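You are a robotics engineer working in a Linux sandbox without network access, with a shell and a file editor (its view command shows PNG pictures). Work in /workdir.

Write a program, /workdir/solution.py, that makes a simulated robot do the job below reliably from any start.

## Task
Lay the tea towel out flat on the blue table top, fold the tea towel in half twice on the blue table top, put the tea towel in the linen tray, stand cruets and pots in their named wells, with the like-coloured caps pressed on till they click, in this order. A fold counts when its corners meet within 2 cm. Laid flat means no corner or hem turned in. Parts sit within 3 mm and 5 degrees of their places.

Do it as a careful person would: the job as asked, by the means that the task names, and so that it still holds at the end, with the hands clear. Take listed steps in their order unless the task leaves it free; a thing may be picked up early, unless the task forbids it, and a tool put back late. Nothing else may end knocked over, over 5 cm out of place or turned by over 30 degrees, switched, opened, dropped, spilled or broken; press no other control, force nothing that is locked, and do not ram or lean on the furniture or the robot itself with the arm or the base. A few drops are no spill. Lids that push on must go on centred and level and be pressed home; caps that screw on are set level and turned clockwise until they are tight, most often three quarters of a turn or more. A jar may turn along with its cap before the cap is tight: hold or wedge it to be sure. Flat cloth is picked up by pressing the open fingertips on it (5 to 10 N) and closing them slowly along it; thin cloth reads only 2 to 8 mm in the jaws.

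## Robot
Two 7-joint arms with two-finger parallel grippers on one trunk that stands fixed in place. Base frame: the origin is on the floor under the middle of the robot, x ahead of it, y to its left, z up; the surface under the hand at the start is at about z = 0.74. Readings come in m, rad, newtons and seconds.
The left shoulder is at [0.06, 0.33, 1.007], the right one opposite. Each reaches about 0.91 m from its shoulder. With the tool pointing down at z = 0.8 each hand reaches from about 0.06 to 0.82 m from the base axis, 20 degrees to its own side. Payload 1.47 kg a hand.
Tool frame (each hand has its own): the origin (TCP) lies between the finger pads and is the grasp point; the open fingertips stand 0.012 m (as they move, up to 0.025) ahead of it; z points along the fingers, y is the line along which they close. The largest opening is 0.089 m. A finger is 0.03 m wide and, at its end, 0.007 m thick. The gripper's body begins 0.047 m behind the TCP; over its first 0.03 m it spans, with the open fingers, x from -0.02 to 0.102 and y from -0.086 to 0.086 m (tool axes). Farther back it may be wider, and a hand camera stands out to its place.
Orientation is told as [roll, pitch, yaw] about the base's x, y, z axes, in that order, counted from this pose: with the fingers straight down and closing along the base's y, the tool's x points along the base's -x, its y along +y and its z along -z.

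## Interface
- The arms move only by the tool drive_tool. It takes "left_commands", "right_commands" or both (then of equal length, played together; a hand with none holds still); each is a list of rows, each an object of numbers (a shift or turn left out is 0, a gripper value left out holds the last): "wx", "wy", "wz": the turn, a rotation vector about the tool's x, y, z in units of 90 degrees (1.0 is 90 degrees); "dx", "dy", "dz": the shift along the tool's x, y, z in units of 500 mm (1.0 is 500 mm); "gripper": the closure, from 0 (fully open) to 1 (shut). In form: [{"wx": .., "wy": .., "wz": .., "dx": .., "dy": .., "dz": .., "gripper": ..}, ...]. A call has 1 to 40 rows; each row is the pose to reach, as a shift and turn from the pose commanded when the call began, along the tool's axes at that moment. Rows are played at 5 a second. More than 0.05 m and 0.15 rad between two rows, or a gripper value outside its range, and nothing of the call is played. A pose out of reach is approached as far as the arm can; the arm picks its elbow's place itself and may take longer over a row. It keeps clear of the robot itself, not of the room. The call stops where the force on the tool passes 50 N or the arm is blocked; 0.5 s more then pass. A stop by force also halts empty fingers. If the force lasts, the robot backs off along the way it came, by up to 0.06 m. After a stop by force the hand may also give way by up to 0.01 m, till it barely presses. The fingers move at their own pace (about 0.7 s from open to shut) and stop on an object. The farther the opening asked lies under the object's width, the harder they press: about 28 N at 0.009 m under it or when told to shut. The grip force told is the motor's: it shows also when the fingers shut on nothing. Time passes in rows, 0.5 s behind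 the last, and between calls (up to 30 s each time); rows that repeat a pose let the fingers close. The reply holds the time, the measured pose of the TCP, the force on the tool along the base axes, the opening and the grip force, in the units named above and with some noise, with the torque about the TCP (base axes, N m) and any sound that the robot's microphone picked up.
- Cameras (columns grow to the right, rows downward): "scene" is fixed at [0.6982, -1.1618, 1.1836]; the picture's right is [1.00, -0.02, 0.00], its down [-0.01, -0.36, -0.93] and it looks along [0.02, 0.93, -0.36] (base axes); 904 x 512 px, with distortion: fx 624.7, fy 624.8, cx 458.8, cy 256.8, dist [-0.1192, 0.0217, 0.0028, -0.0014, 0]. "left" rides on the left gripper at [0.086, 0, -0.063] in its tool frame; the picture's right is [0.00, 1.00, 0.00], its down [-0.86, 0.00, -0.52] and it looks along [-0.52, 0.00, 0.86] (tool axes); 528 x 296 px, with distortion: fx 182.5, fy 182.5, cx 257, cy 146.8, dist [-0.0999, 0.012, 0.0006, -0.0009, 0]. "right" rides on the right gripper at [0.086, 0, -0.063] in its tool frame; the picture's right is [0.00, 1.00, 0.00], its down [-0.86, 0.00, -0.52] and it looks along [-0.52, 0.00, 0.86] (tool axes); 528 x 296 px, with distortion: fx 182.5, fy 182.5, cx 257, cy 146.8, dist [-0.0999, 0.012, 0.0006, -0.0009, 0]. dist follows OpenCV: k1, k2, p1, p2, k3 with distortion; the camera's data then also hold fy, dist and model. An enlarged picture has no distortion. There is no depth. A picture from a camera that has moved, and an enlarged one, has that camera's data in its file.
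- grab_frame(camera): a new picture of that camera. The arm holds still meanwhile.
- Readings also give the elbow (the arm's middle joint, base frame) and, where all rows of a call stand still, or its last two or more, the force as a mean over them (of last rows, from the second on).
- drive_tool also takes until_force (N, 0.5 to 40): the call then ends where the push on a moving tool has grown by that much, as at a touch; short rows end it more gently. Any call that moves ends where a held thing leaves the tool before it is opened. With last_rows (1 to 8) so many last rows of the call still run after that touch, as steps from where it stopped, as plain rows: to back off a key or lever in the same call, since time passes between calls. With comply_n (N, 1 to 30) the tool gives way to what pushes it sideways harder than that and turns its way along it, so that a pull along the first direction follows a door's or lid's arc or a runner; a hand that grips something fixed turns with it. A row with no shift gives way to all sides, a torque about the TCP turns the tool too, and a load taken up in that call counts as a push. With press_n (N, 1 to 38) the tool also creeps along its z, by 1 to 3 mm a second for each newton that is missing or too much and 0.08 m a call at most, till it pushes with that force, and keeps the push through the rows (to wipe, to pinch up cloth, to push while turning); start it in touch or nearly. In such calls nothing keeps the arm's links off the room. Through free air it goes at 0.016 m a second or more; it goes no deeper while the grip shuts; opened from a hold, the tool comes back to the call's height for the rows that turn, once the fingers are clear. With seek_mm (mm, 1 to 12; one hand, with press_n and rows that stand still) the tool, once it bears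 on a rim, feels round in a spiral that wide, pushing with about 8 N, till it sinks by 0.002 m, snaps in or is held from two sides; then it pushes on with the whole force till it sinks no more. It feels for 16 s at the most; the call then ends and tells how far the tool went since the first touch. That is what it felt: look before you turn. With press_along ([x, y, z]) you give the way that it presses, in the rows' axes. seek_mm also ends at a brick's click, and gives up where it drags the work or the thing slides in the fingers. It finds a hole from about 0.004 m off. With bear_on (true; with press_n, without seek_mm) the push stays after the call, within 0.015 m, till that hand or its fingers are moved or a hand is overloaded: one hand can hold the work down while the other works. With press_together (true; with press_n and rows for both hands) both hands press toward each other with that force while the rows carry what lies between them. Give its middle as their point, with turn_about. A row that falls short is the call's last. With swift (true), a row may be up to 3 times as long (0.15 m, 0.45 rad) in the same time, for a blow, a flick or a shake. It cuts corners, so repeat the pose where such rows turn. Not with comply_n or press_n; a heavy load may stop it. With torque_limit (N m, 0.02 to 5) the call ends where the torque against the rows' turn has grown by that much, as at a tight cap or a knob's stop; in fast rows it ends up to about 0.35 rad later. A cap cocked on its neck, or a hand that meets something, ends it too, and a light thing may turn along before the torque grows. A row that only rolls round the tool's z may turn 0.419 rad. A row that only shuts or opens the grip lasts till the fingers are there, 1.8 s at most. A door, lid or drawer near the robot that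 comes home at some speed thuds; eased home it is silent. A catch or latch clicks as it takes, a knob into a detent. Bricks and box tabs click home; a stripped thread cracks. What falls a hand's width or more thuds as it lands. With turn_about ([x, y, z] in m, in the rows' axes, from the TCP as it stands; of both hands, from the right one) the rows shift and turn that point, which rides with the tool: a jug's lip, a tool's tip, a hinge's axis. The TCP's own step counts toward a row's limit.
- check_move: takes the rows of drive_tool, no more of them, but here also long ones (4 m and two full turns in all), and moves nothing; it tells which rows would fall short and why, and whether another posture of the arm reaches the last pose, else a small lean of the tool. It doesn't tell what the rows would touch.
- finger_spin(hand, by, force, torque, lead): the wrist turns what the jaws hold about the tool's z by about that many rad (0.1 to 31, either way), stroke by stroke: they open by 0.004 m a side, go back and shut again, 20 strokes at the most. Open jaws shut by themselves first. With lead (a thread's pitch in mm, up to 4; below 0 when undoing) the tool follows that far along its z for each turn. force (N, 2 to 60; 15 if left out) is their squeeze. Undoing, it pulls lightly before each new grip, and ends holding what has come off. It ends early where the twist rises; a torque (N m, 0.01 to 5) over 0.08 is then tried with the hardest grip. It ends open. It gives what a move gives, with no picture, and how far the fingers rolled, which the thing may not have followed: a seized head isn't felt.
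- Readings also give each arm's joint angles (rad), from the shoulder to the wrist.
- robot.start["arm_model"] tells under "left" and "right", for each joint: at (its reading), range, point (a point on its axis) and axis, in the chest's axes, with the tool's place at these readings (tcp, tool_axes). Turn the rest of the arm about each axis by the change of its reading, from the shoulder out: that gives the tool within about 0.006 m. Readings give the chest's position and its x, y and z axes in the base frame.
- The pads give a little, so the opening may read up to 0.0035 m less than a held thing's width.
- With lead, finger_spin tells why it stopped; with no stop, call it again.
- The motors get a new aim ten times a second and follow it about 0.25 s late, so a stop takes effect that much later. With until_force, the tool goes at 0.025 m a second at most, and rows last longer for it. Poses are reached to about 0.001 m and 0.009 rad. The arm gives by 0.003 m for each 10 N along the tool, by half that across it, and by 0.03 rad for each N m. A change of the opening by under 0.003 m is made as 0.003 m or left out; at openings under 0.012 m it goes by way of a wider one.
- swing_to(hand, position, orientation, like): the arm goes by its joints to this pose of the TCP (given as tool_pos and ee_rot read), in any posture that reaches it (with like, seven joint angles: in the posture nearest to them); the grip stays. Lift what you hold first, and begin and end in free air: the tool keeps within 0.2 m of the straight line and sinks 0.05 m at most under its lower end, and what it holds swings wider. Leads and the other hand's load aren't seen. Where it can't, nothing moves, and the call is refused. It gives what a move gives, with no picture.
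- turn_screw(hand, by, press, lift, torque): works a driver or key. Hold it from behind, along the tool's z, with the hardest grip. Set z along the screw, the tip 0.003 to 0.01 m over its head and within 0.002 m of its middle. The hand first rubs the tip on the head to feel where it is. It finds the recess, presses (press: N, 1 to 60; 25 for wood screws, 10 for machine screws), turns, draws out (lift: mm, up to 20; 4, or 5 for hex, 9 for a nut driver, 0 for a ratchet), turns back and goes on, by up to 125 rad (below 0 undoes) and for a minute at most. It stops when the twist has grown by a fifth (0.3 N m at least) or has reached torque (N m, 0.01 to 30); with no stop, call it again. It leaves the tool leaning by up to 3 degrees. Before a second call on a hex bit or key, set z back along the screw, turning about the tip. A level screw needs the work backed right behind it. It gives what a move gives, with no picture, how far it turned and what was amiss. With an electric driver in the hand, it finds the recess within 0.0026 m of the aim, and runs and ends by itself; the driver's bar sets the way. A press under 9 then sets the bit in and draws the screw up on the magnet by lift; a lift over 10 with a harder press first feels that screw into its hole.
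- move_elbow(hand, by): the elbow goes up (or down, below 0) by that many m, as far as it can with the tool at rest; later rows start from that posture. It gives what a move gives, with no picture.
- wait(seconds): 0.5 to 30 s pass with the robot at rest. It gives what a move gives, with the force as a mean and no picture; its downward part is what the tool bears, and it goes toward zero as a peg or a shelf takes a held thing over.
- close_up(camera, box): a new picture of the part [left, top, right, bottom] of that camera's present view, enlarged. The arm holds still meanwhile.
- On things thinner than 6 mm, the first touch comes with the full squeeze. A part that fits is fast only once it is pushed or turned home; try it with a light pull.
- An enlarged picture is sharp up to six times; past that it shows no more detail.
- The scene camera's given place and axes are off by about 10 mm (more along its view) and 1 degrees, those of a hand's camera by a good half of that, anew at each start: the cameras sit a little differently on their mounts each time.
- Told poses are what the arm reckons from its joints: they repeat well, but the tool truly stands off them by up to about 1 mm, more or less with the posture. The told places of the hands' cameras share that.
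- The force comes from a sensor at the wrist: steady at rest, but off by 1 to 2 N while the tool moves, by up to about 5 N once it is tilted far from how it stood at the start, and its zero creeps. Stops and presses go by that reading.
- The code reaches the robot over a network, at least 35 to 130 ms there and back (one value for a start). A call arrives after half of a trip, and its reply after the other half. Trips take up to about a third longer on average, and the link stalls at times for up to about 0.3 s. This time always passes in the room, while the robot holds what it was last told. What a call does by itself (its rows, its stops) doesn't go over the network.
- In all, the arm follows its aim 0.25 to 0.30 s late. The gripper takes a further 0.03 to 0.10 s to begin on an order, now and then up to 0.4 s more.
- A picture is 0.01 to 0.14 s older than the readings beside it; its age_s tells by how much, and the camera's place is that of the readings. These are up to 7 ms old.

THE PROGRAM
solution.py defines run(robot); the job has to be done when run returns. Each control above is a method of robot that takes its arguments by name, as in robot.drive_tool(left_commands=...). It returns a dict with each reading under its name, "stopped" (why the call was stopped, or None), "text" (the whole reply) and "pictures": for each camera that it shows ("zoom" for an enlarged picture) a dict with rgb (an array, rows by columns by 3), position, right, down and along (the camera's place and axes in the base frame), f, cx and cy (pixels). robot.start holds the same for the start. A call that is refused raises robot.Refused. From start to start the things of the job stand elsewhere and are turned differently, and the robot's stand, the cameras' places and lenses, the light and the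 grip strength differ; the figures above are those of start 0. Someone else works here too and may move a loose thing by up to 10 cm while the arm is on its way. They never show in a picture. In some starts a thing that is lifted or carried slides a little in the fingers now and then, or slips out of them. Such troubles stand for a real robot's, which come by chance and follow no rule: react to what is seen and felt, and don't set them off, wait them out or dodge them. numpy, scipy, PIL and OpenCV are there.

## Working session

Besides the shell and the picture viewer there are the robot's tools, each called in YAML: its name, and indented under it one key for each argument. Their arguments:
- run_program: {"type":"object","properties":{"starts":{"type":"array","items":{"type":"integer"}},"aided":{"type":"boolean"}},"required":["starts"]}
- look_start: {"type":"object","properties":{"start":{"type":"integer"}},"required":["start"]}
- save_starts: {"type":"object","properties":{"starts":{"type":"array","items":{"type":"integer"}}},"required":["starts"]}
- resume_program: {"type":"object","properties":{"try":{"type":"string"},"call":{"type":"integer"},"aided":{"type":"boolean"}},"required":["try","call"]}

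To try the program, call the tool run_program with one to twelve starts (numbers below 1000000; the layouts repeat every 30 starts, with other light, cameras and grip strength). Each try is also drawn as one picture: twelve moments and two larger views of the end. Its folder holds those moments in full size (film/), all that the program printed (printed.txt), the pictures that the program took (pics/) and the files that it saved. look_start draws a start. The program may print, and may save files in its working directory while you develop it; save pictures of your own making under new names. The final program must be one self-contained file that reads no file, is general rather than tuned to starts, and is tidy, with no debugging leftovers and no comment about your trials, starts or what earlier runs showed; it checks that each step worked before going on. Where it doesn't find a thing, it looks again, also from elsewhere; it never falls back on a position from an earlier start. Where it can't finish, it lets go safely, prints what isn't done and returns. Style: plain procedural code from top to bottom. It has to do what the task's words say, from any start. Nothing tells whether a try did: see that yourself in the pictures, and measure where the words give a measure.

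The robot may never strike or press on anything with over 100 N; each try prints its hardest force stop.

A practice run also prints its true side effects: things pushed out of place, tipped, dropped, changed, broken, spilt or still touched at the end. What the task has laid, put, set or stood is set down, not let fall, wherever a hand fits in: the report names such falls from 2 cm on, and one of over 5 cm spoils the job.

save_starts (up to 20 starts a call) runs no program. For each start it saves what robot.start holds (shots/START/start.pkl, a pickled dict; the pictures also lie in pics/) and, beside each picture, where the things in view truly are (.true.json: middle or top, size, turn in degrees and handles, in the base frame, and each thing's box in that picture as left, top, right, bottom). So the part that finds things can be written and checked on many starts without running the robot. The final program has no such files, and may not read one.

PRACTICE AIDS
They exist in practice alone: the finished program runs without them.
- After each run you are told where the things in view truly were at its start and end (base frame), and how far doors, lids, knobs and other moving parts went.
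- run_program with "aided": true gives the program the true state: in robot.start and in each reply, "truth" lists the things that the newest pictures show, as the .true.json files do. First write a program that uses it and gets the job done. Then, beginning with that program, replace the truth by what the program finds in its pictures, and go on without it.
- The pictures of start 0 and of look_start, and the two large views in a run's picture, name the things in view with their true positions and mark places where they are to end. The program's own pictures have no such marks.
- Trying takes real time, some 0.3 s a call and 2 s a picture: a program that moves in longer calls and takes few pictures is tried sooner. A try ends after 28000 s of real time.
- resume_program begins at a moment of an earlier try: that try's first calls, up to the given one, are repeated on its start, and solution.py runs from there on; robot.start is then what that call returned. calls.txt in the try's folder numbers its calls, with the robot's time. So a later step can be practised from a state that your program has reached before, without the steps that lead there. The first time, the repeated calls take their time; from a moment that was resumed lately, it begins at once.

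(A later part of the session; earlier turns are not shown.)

```bash
cd /workdir && cat src/50_items.py; cat build.py res.py src/91_res.py
```

```text
# ---------------------------------------------------------------- cruets, pots and caps: planning

CAP_SEAT = 0.09
CRUET_OF = {"green cap": "oil cruet", "purple cap": "vinegar cruet"}


def hand_points(gap):
    """Points on the fingers, the gripper's body and its camera, in the tool's axes."""
    fingers = [(x, side * (gap / 2 + out), z) for z, thick in ((0.025, 0.007), (0.005, 0.012), (-0.015, 0.02), (-0.035, 0.035))
               for out in (0, thick) for x in (-0.015, 0, 0.015) for side in (-1, 1)]
    body = [(x, y, z) for x, z in ((-0.02, -0.047), (0.02, -0.047), (-0.038, -0.08), (-0.045, -0.13))
            for y in np.linspace(-0.075, 0.075, 7)]
    camera = [(x, y, -0.047) for x in (0.05, 0.075, 0.102) for y in (-0.025, 0, 0.025)]
    return np.array(fingers + body + camera)


def room_for(points, skipped):
    """How far points stay from the stand, the tray, a heaped towel and the small things that are not skipped."""
    heights = points[:, 2] - TABLE_Z
    gaps = [np.maximum(clear_of(points, state[kind], size), heights - height)
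            for kind, size, height in (("stand", STAND_SIZE, STAND_HEIGHT - 0.006), ("tray", TRAY_SIZE, TRAY_HEIGHT))]
    if len(state["heap"]):
        gaps.append(np.maximum(np.linalg.norm(points[:, None, :2] - state["heap"], axis=-1).min(axis=1), heights - 0.03) + 0.003)
    for name, place in state["things"].items():
        shape, apart = SHAPE[name], np.linalg.norm(points[:, :2] - place, axis=1)
        if name not in skipped:
            gaps += [np.maximum(apart - shape["radius"], heights - shape["shoulder"] - 0.01),
                     np.maximum(apart - CAP["radius"], heights - shape["height"] - 0.009)]
    return float(np.min(gaps))


def grasp_pose(name, foot, azimuth, tilt):
    """The pose in which the hand holds a thing whose foot is at this point."""
    axes, angle = attitude(azimuth, tilt), math.radians(tilt)
    height = SHAPE[name]["grip"] + 0.01 * math.cos(angle) + 0.015 * math.sin(angle)
    return foot + [0, 0, height] - (FINGERTIP - 0.01) * axes[:, 2], axes


def foot_of(name):
    return above(state["things"][name], floor_at(state["things"][name]))


def open_gap(name):
    return 2 * SHAPE[name]["radius"] + 0.016


def plan_move(name, goal):
    """The lean with which to move a thing, and the azimuths at which to take it and to set it down."""
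    points = hand_points(open_gap(name))

    def best_side(foot, tilt):
        options = [(-1.0, 0)]
        for azimuth in range(-120, 121, 15):
            pose = grasp_pose(name, foot, azimuth, tilt)
            if not (too_far("right", raised(pose, max(0.04, TABLE_Z + 0.15 - pose[0][2])), 0.625) or too_near("right", pose)):
                room = min(room_for(pose[0] + points @ pose[1].T, [name]), 0.01)
                options.append((room - 1e-5 * abs(azimuth - outward("right", foot)), azimuth))
        return max(options)

    plans = [(tilt, best_side(foot_of(name), tilt), best_side(goal, tilt)) for tilt in range(0, 51, 5)]
    tilt, taking, setting = max(plans, key=lambda plan: min(plan[1][0], plan[2][0]) - 5e-5 * plan[0])
    print("PLAN", name, tilt, np.round(taking[0] * 1000), taking[1], np.round(setting[0] * 1000), setting[1])  #dev
    if min(taking[0], setting[0]) < -0.006:
        raise Trouble(f"there is no room to move the {name}")
    return tilt, taking[1], setting[1]


def carrying_way(name, start, end, radius):
    """Poses that take a held thing from over one pose to over another, no higher than what lies between asks."""
    foot = ring(state["things"][name], radius + 0.004, floor_at(state["things"][name]))
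    points = np.vstack([hand_points(2 * SHAPE[name]["radius"]), (foot - start[0]) @ start[1]])
    for lift in np.arange(0.02, 0.15, 0.01):
        way = [raised(pose, max(start[0][2] + lift, end[0][2] + 0.035) - pose[0][2]) for pose in (start, end)]
        poses = [between(*way, share) for share in np.linspace(0, 1, 30)]
        if room_for(np.vstack([position + points @ axes.T for position, axes in poses]), [name]) > 0.014:
            break
    return way


def clear_spot(name, reach):
    """The place, this far from the shoulder, at which the leaning hand has most room."""
    places = table_points(0.02, 0.08)
    places = places[(np.abs(np.linalg.norm(places - SHOULDER["right"][:2], axis=1) - reach) < 0.02) & (places[:, 1] < 0.05)]
    return max(places, key=lambda place: room_for(np.array([above(place + along * heading(outward("right", place)), 0)
                                                            for along in np.arange(-0.15, 0.16, 0.05)]), [name]))


# ---------------------------------------------------------------- cruets, pots and caps: handling

def holds(name):
    return abs(gap_of("right") - 2 * SHAPE[name]["radius"] + 0.001) < 0.005


def height_over(pose):
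    return pose_of("right")[0][2] - pose[0][2]


def relocate(name):
    """Search the table, and then the stand, for a thing that is no longer where it was."""
    try:
        return search("right", name, lambda views: find_thing(views, name, least=0.45), [snapshot("right")])
    except Trouble:
        fly({"right": view_pose("right", state["stand"][0] - [0.1, 0], 0.3)})
        return search("right", name, lambda views: find_thing(views, name, floor=STAND_HEIGHT), [snapshot("right")])


def examine(name):
    """Look at a thing from overhead, searching for it if need be; gives the way its top end points."""
    for _ in range(3):
        place = state["things"][name]
        fly({"right": view_pose("right", place, 0.27)}, gap=FULL_GAP)
        picture = enlargement("right", ring(place, 0.13))
        DEV.setdefault("shots", []).append(dict(picture, tag="exam " + name, truth=DEV.get("truth"), state={k: state[k] for k in ("mount", "blue", "table", "tray", "stand", "wells")}, things=dict(state["things"])))  #dev
        rough = find_thing([picture], name, place, 0.06, 0.4, floor_at(place))
        found = None if rough is None else fit_resting(picture, name, rough)
        print("EXAM", name, found, DEV.get("score"), DEV.get("rest"), found and miss(name, found[0]))  #dev
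        if found:
            state["things"][name] = found[0]
            return found[1]
        state["things"][name] = relocate(name)
    raise Trouble(f"the {name} is not to be seen")


def grasp(name, pose, clearance):
    """Sink round a thing from this far above the pose that holds it, and close the jaws."""
    travel({"right": [raised(pose, clearance)]}, gap=open_gap(name))
    if travel({"right": [pose]}, step=0.005, until_force=5):
        raise Trouble(f"the fingers met something on their way round the {name}")
    play({"right": [(pose, 2 * SHAPE[name]["radius"] + 0.004)] * 2})
    set_gap(["right"], 2 * SHAPE[name]["radius"] - 0.01)
    if not holds(name):
        raise Trouble(f"the {name} is not in the fingers")
    state["taken"] = pose


def bring(name, end, radius):
    """Carry the held thing, which is this wide round its middle, to just over the pose that sets it down."""
    way = carrying_way(name, pose_of("right"), end, radius)
    for poses, step in ((way[:1], 0.012), (way[1:] + [raised(end, 0.034)], 0.035)):
        travel({"right": poses}, step=step)
        if not holds(name):
            raise Slipped(f"the {name} has slipped out of the fingers")


def fetch(name, goal):
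    """Pick up a standing thing and bring it over its goal; gives the pose that sets it down there."""
    tilt, taking, setting = plan_move(name, goal)
    fly({"right": raised(grasp_pose(name, foot_of(name), taking, tilt), 0.08)}, gap=open_gap(name))
    place = measure(close_view("right", name), name)
    print("SEEN", name, None if place is None else miss(name, place))  #dev
    if place is None or distance(place, state["things"][name]) > 0.01:
        raise Trouble(f"the {name} has moved")
    state["things"][name] = place
    grasp(name, grasp_pose(name, foot_of(name), taking, tilt), SHAPE[name]["height"] - SHAPE[name]["grip"] + 0.01)
    end = grasp_pose(name, goal, setting, tilt)
    bring(name, end, SHAPE[name]["radius"])
    return end


def lower_till_touch(pose):
    """Sink gently to a little under a pose; true if the hand met something."""
    return travel({"right": [raised(pose, height_over(pose)), raised(pose, -0.006)]}, step=0.0022, until_force=4)


def press_down(force, **options):
    """Push straight down with a force and ease off again; true if a click was heard."""
    pose, heard = pose_of("right"), ""
    for push in (dict(options, press_n=force), {"press_n": 2}):
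        heard += str(play({"right": [(pose_of("right"), None)] * 10}, press_along=(-pose[1][2]).tolist(), **push).get("heard"))
    print("PRESS", force, options, heard, (pose_of("right")[0] - pose[0]) * 1000)  #dev
    return "snap" in heard or "click" in heard


def release(name, place):
    play({"right": [(raised(pose_of("right"), 0.001), open_gap(name) - 0.006)] * 4})
    state["things"][name], state["taken"] = place[:2], None
    travel({"right": [raised(pose_of("right"), SHAPE[name]["height"] - SHAPE[name]["grip"] + 0.015)]}, step=0.03)


def move_on_table(name, place):
    lower_till_touch(fetch(name, above(place, 0)))
    release(name, place)


def take_back(name):
    """Set a thing that is still in the fingers down where it was taken, and lift the hand clear."""
    start, state["taken"] = state["taken"], None
    if start and gap_of("right") > 2 * SHAPE[name]["radius"] - 0.009:
        travel({"right": carrying_way(name, start, pose_of("right"), SHAPE[name]["radius"])[::-1]}, step=0.025)
        lower_till_touch(start)
    set_gap(["right"], open_gap(name))
    rest("right")


def toppled_grip(name, place, top, axes):
    """The pose with these axes that holds the body of a thing that lies, or stands either way up, at this place."""
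    shape = SHAPE[name]
    point = above(place, floor_at(place) + (shape["height"] / 2 if top[2] else shape["radius"])) - 0.008 * (shape is CRUET) * top
    return point - (FINGERTIP + 0.0125 - shape["radius"]) * axes[:, 2], axes


def shift_toppled(name, top, goal):
    """Take a thing that is not upright to another place as it is, and turn its top end outward as far as the wrist allows."""
    place, straight = state["things"][name], outward("right", goal)
    azimuth = straight if top[2] else bearing(top)
    if abs(wrap(azimuth - straight)) > (90 if SHAPE[name] is CAP else 125):
        azimuth, straight = wrap(azimuth + 180), straight - 110 * (SHAPE[name] is not CAP)
    start = toppled_grip(name, place, top, tip_pose("right", above(place, SAFE_HEIGHT), azimuth)[1])
    points = start[0] + hand_points(open_gap(name)) @ start[1].T
    lift = max(0.0, TABLE_Z + 0.002 - points[:, 2].min())
    shifts = [share * SHAPE[name]["height"] * top * [1, 1, 0] + lift * UP for share in (0, -0.12, 0.12, -0.24)]
    start = start[0] + max(shifts, key=lambda shift: min(room_for(points + shift, [name]), 0.003)), start[1]
    turn = about_z(straight - azimuth)
    end = above(goal, 0) + turn @ (start[0] - foot_of(name)), turn @ start[1]
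    fly({"right": raised(start, 0.06)}, gap=open_gap(name))
    grasp(name, start, 0.04)
    bring(name, end, SHAPE[name]["height"] / 2)
    lower_till_touch(end)
    release(name, goal)


def tip_over(name, top):
    """Give a thing a quarter turn that raises the end which points outward and turns its foot outward."""
    place = state["things"][name]
    azimuth = outward("right", place) + (0 if top[2] else wrap(bearing(top) - outward("right", place), 180))
    goal = place + 0.06 * heading(azimuth)
    start = toppled_grip(name, place, top, attitude(azimuth, -28))
    end = toppled_grip(name, goal, np.append(heading(azimuth), 0) if top[2] else UP, attitude(azimuth, 59))
    fly({"right": raised(start, 0.06)}, gap=open_gap(name))
    grasp(name, start, 0.04)
    bring(name, end, SHAPE[name]["radius"])
    lower_till_touch(end)
    release(name, goal)
    travel({"right": [tip_pose("right", above(place, 0.17), azimuth)]})
    rest("right")


def set_upright(name, top):
    """Take the next step toward standing a toppled thing up again."""
    place, spot_with_room = state["things"][name], clear_spot(name, 0.52)
    askew = not top[2] and abs(wrap(bearing(top) - outward("right", place), 180 if SHAPE[name] is CAP else 360)) > 25
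    if askew or distance(place, spot_with_room) > 0.035:
        shift_toppled(name, top, spot_with_room)
    else:
        tip_over(name, top)


def persist(name, step):
    """Look at a thing and do a step with it, again and again till the step tells that it has worked."""
    for _ in range(16):
        top = examine(name)
        try:
            if step(name, top):
                return
        except Trouble as trouble:
            print(f"Trying again: {trouble}.")
            report("retry"); peek(state["things"][name], 130)  #dev
            take_back(name)
    raise Trouble(f"the {name} could not be put in its place")


# ---------------------------------------------------------------- filling the stand

def seat(name):
    """Where the foot of a thing belongs."""
    return spot(state["stand"], *state["wells"][CRUET_OF.get(name, name)], WELL_FLOOR + CAP_SEAT * (name in CRUET_OF))


def locate_stand():
    """Measure the stand from above and read which well is which."""
    for _ in range(4):
        centre = state["stand"][0]
        fly({"right": view_pose("right", centre, 0.28)}, gap=FULL_GAP)
        picture = enlargement("right", ring(centre, 0.125, STAND_HEIGHT))
        DEV.setdefault("shots", []).append(dict(picture, tag="stand", truth=DEV.get("truth"), mount=state["mount"], blue=state["blue"]))  #dev
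        rough = state["stand"] if state["wells"] else find_stand([picture])
        if rough is not None:
            if not state["wells"]:
                rough, state["wells"] = read_labels(picture, fit_stand(picture, rough)[0])
            place, sharpness = fit_stand(picture, rough)
            print("STAND", miss("wooden cruet stand", place[0]), round(sharpness, 2), round(place[1], 1))  #dev
            if sharpness > 0.25:
                state["stand"] = place
                state["things"].update({name: seat(name)[:2] for name in state["done"] if name in SHAPE})
                return
        state["wells"] = None
        state["stand"] = search("right", "cruet stand", find_stand, [snapshot("right")])
    raise Trouble("the cruet stand could not be measured")


def work_in(name, end):
    """Lower a held thing into its seat, letting the hand give way to the rim; true if it sinks all the way."""
    if not lower_till_touch(end):
        raise Trouble(f"the seat of the {name} is not where it was")
    print("TOUCH", name, round(height_over(end) * 1000, 1))  #dev
    for options in ({"comply_n": 1}, {"comply_n": 1}, {"seek_mm": 6}):
        if height_over(end) > 0.005:
            press_down(8, **options)
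    return height_over(end) <= 0.005


def press_top(name, force):
    """Press on a thing in its seat with the shut fingertips; true if its top is then as low as it should be."""
    top = seat(name) + SHAPE[name]["height"] * UP
    position, axes = tip_pose("right", top, outward("right", top), level=True)
    pose = position + 0.015 * axes[:, 0] * (axes[2, 0] > 0.04), axes
    fly({"right": raised(pose, 0.03)}, gap=0.0)
    touched = lower_till_touch(pose)
    print("TOP", name, touched, round(height_over(pose) * 1000, 1))  #dev
    clicked = touched and height_over(pose) < 0.012 and press_down(force)
    low = touched and height_over(pose) < 0.003
    print("TOP", name, clicked, round(height_over(pose) * 1000, 1))  #dev
    travel({"right": [raised(pose, 0.04)]}, step=0.02)
    return clicked or low


def stand_in_well(name, goal):
    if distance(state["things"][name], goal) < 0.006 and press_top(name, 4):
        return True
    sunk = work_in(name, fetch(name, goal))
    release(name, goal)
    if DEV.get("top"): print("CHECK", press_top(name, 4))  #dev
    return sunk or press_top(name, 4)


def put_cap_on(name, goal):
    origin = state["things"][name]
    on_neck = work_in(name, fetch(name, goal))
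    clicked = press_down(22)
    if not (on_neck or clicked):
        raise Trouble(f"the {name} does not go on")
    release(name, goal)
    if DEV.get("top"): print("CHECK", press_top(name, 34))  #dev
    if not (clicked or press_top(name, 34)):
        state["things"][name] = origin
        raise Trouble(f"the {name} has not clicked home")
    return True


def put_in_place(name, top):
    """Take a thing to its seat, or a step toward that: upright first, and farther out where the hand has to lean far."""
    if top[2] < 1:
        return set_upright(name, top)
    locate_stand()
    goal, reach = seat(name), distance(state["things"][name], SHOULDER["right"])
    if reach < 0.6 and plan_move(name, goal)[0] > 5 + 40 * reach:
        return move_on_table(name, clear_spot(name, 0.66))
    return put_cap_on(name, goal) if name in CRUET_OF else stand_in_well(name, goal)


def fill_stand():
    """Stand the pots and cruets in their wells, the farther one of each pair first, and cap the cruets."""
    rest("left")
    locate_stand()
    for pair in (("salt pot", "pepper pot"), ("oil cruet", "vinegar cruet"), CRUET_OF):
        for name in sorted(pair, key=lambda name: -distance(seat(name), SHOULDER["right"])):
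            persist(name, put_in_place)
            state["done"].append(name)
            report(name)  #dev


# ---------------------------------------------------------------- making room for the towel

def plan_bay():
    """The place, between tray and stand, in which the towel is to be spread."""
    others = [rectangle(state[kind][0], size, state[kind][1]) for kind, size in (("tray", TRAY_SIZE), ("stand", STAND_SIZE))]

    def merit(place):
        outline = rectangle(place[0] + TOWEL_LENGTH / 2 * heading(place[1]), (TOWEL_LENGTH, TOWEL_WIDTH), place[1])
        room = [separation(outline, other) for other in others]
        reach = max(distance(outline[3], SHOULDER["left"]), distance(outline[2], SHOULDER["right"]))
        return min(*room, 0.04) + 0.1 * min(*room, 0.08) - 0.001 * abs(place[1]) - 0.02 * abs(place[0][1]) - max(0.0, reach - 0.88)

    front = max(state["table"][0][0] + 0.025, 0.31)
    state["bay"] = max(((np.array([front + TOWEL_WIDTH / 2 * abs(heading(yaw)[1]), y]), yaw)
                        for yaw in range(-16, 17, 4) for y in np.arange(-0.2, 0.2, 0.01)), key=merit)


def out_of_the_way(name, places):
    """By how much a thing standing at these places would be out of the way of the work on the towel."""
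    margin = {0.02: 0.06, 0.06: 0.085, 0.102: 0.16}[SHAPE[name]["height"]]
    room = clear_of(places, (bay(0.2, 0)[:2], state["bay"][1]), (0.7, TOWEL_WIDTH))
    return np.minimum(room, np.linalg.norm(places[:, None] - state["heap"], axis=-1).min(axis=1) + 0.02) - margin


def park(name, top):
    """Move a thing that is in the towel's way over to the right."""
    here = state["things"][name]
    if out_of_the_way(name, here[None])[0] > -0.01:
        return True
    places = table_points(0.01, 0.04 if top[2] else 0.07)
    reach = np.linalg.norm(places - SHOULDER["right"][:2], axis=1)
    places = places[(reach > 0.3) & (reach < 0.72) & (places[:, 1] < bay(0.2, 0)[1])]
    apart = np.min([np.linalg.norm(places - place, axis=1) - 0.07 for other, place in state["things"].items() if other != name]
                   + [clear_of(places, state["stand"], STAND_SIZE) - 0.055], axis=0) - 0.03 * (not top[2])
    merit = 2 * np.minimum(apart, 0) + np.minimum(out_of_the_way(name, places), 0) + 0.1 * np.minimum(apart, 0.03)
    goal = places[np.argmax(merit - 0.02 * np.linalg.norm(places - here, axis=1))]
    if top[2] < 1:
        shift_toppled(name, top, goal)
    else:
        move_on_table(name, goal)
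    return True


def make_room():
    for name in sorted(SHAPE, key=lambda name: (-SHAPE[name]["height"], state["things"][name][1])):
        if out_of_the_way(name, state["things"][name][None])[0] < -0.01:
            persist(name, park)


import sys,re
# usage: build.py [final] parts...
a=sys.argv[1:]; final=a[0]=='final'
if final: a=a[1:]
import glob
t=''.join(open(glob.glob(f'/workdir/src/{p}*.py')[0]).read() for p in a)
if final: t=''.join(l for l in t.splitlines(True) if not l.rstrip().endswith('#dev'))
compile(t,'solution.py','exec'); open('/workdir/solution.py','w').write(t); print(len(t.splitlines()),'lines')
# res.py RUN_START trialfile "V = ..." : build a resume program
import sys,glob,re
st=[l for l in open(f'/workdir/runs/{sys.argv[1]}/log.txt') if l.startswith('STATE')][-1][6:]
t=''.join(open(glob.glob(f'/workdir/src/{p}*.py')[0]).read() for p in '10 20 30 35 40 45 50 80 91'.split())
t+='SAVED = '+st+'\n'+open('/workdir/'+sys.argv[2]).read()+'\n'+(sys.argv[3] if len(sys.argv)>3 else '')+'\n'
compile(t,'solution.py','exec'); open('/workdir/solution.py','w').write(t)
from numpy import array, float32
def resume(robot):
    state.update(robot=Spy(robot), reading=robot.start, heap=[], wells=None, done=[], taken=None)
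    state.update(SAVED)
    DEV["cloth"] = 1
    call("wait", seconds=0.5)
    state["lens"] = {hand: snapshot(hand) for hand in HANDS}
    state["robot"].start["pictures"] = {"scene": state["robot"].grab_frame(camera="scene")["pictures"]["scene"]}
def true_quad():
    c = np.array(towel()["own_corners"])[:, :2]
    return c
def run(robot):
    resume(robot)
    try:
        trial()
    except (Trouble, robot.Refused) as trouble:
        print("TROUBLE", trouble)
        peek()
    finally:
        pickle.dump(DEV.get("shots"), open("shots.pkl", "wb"))
```

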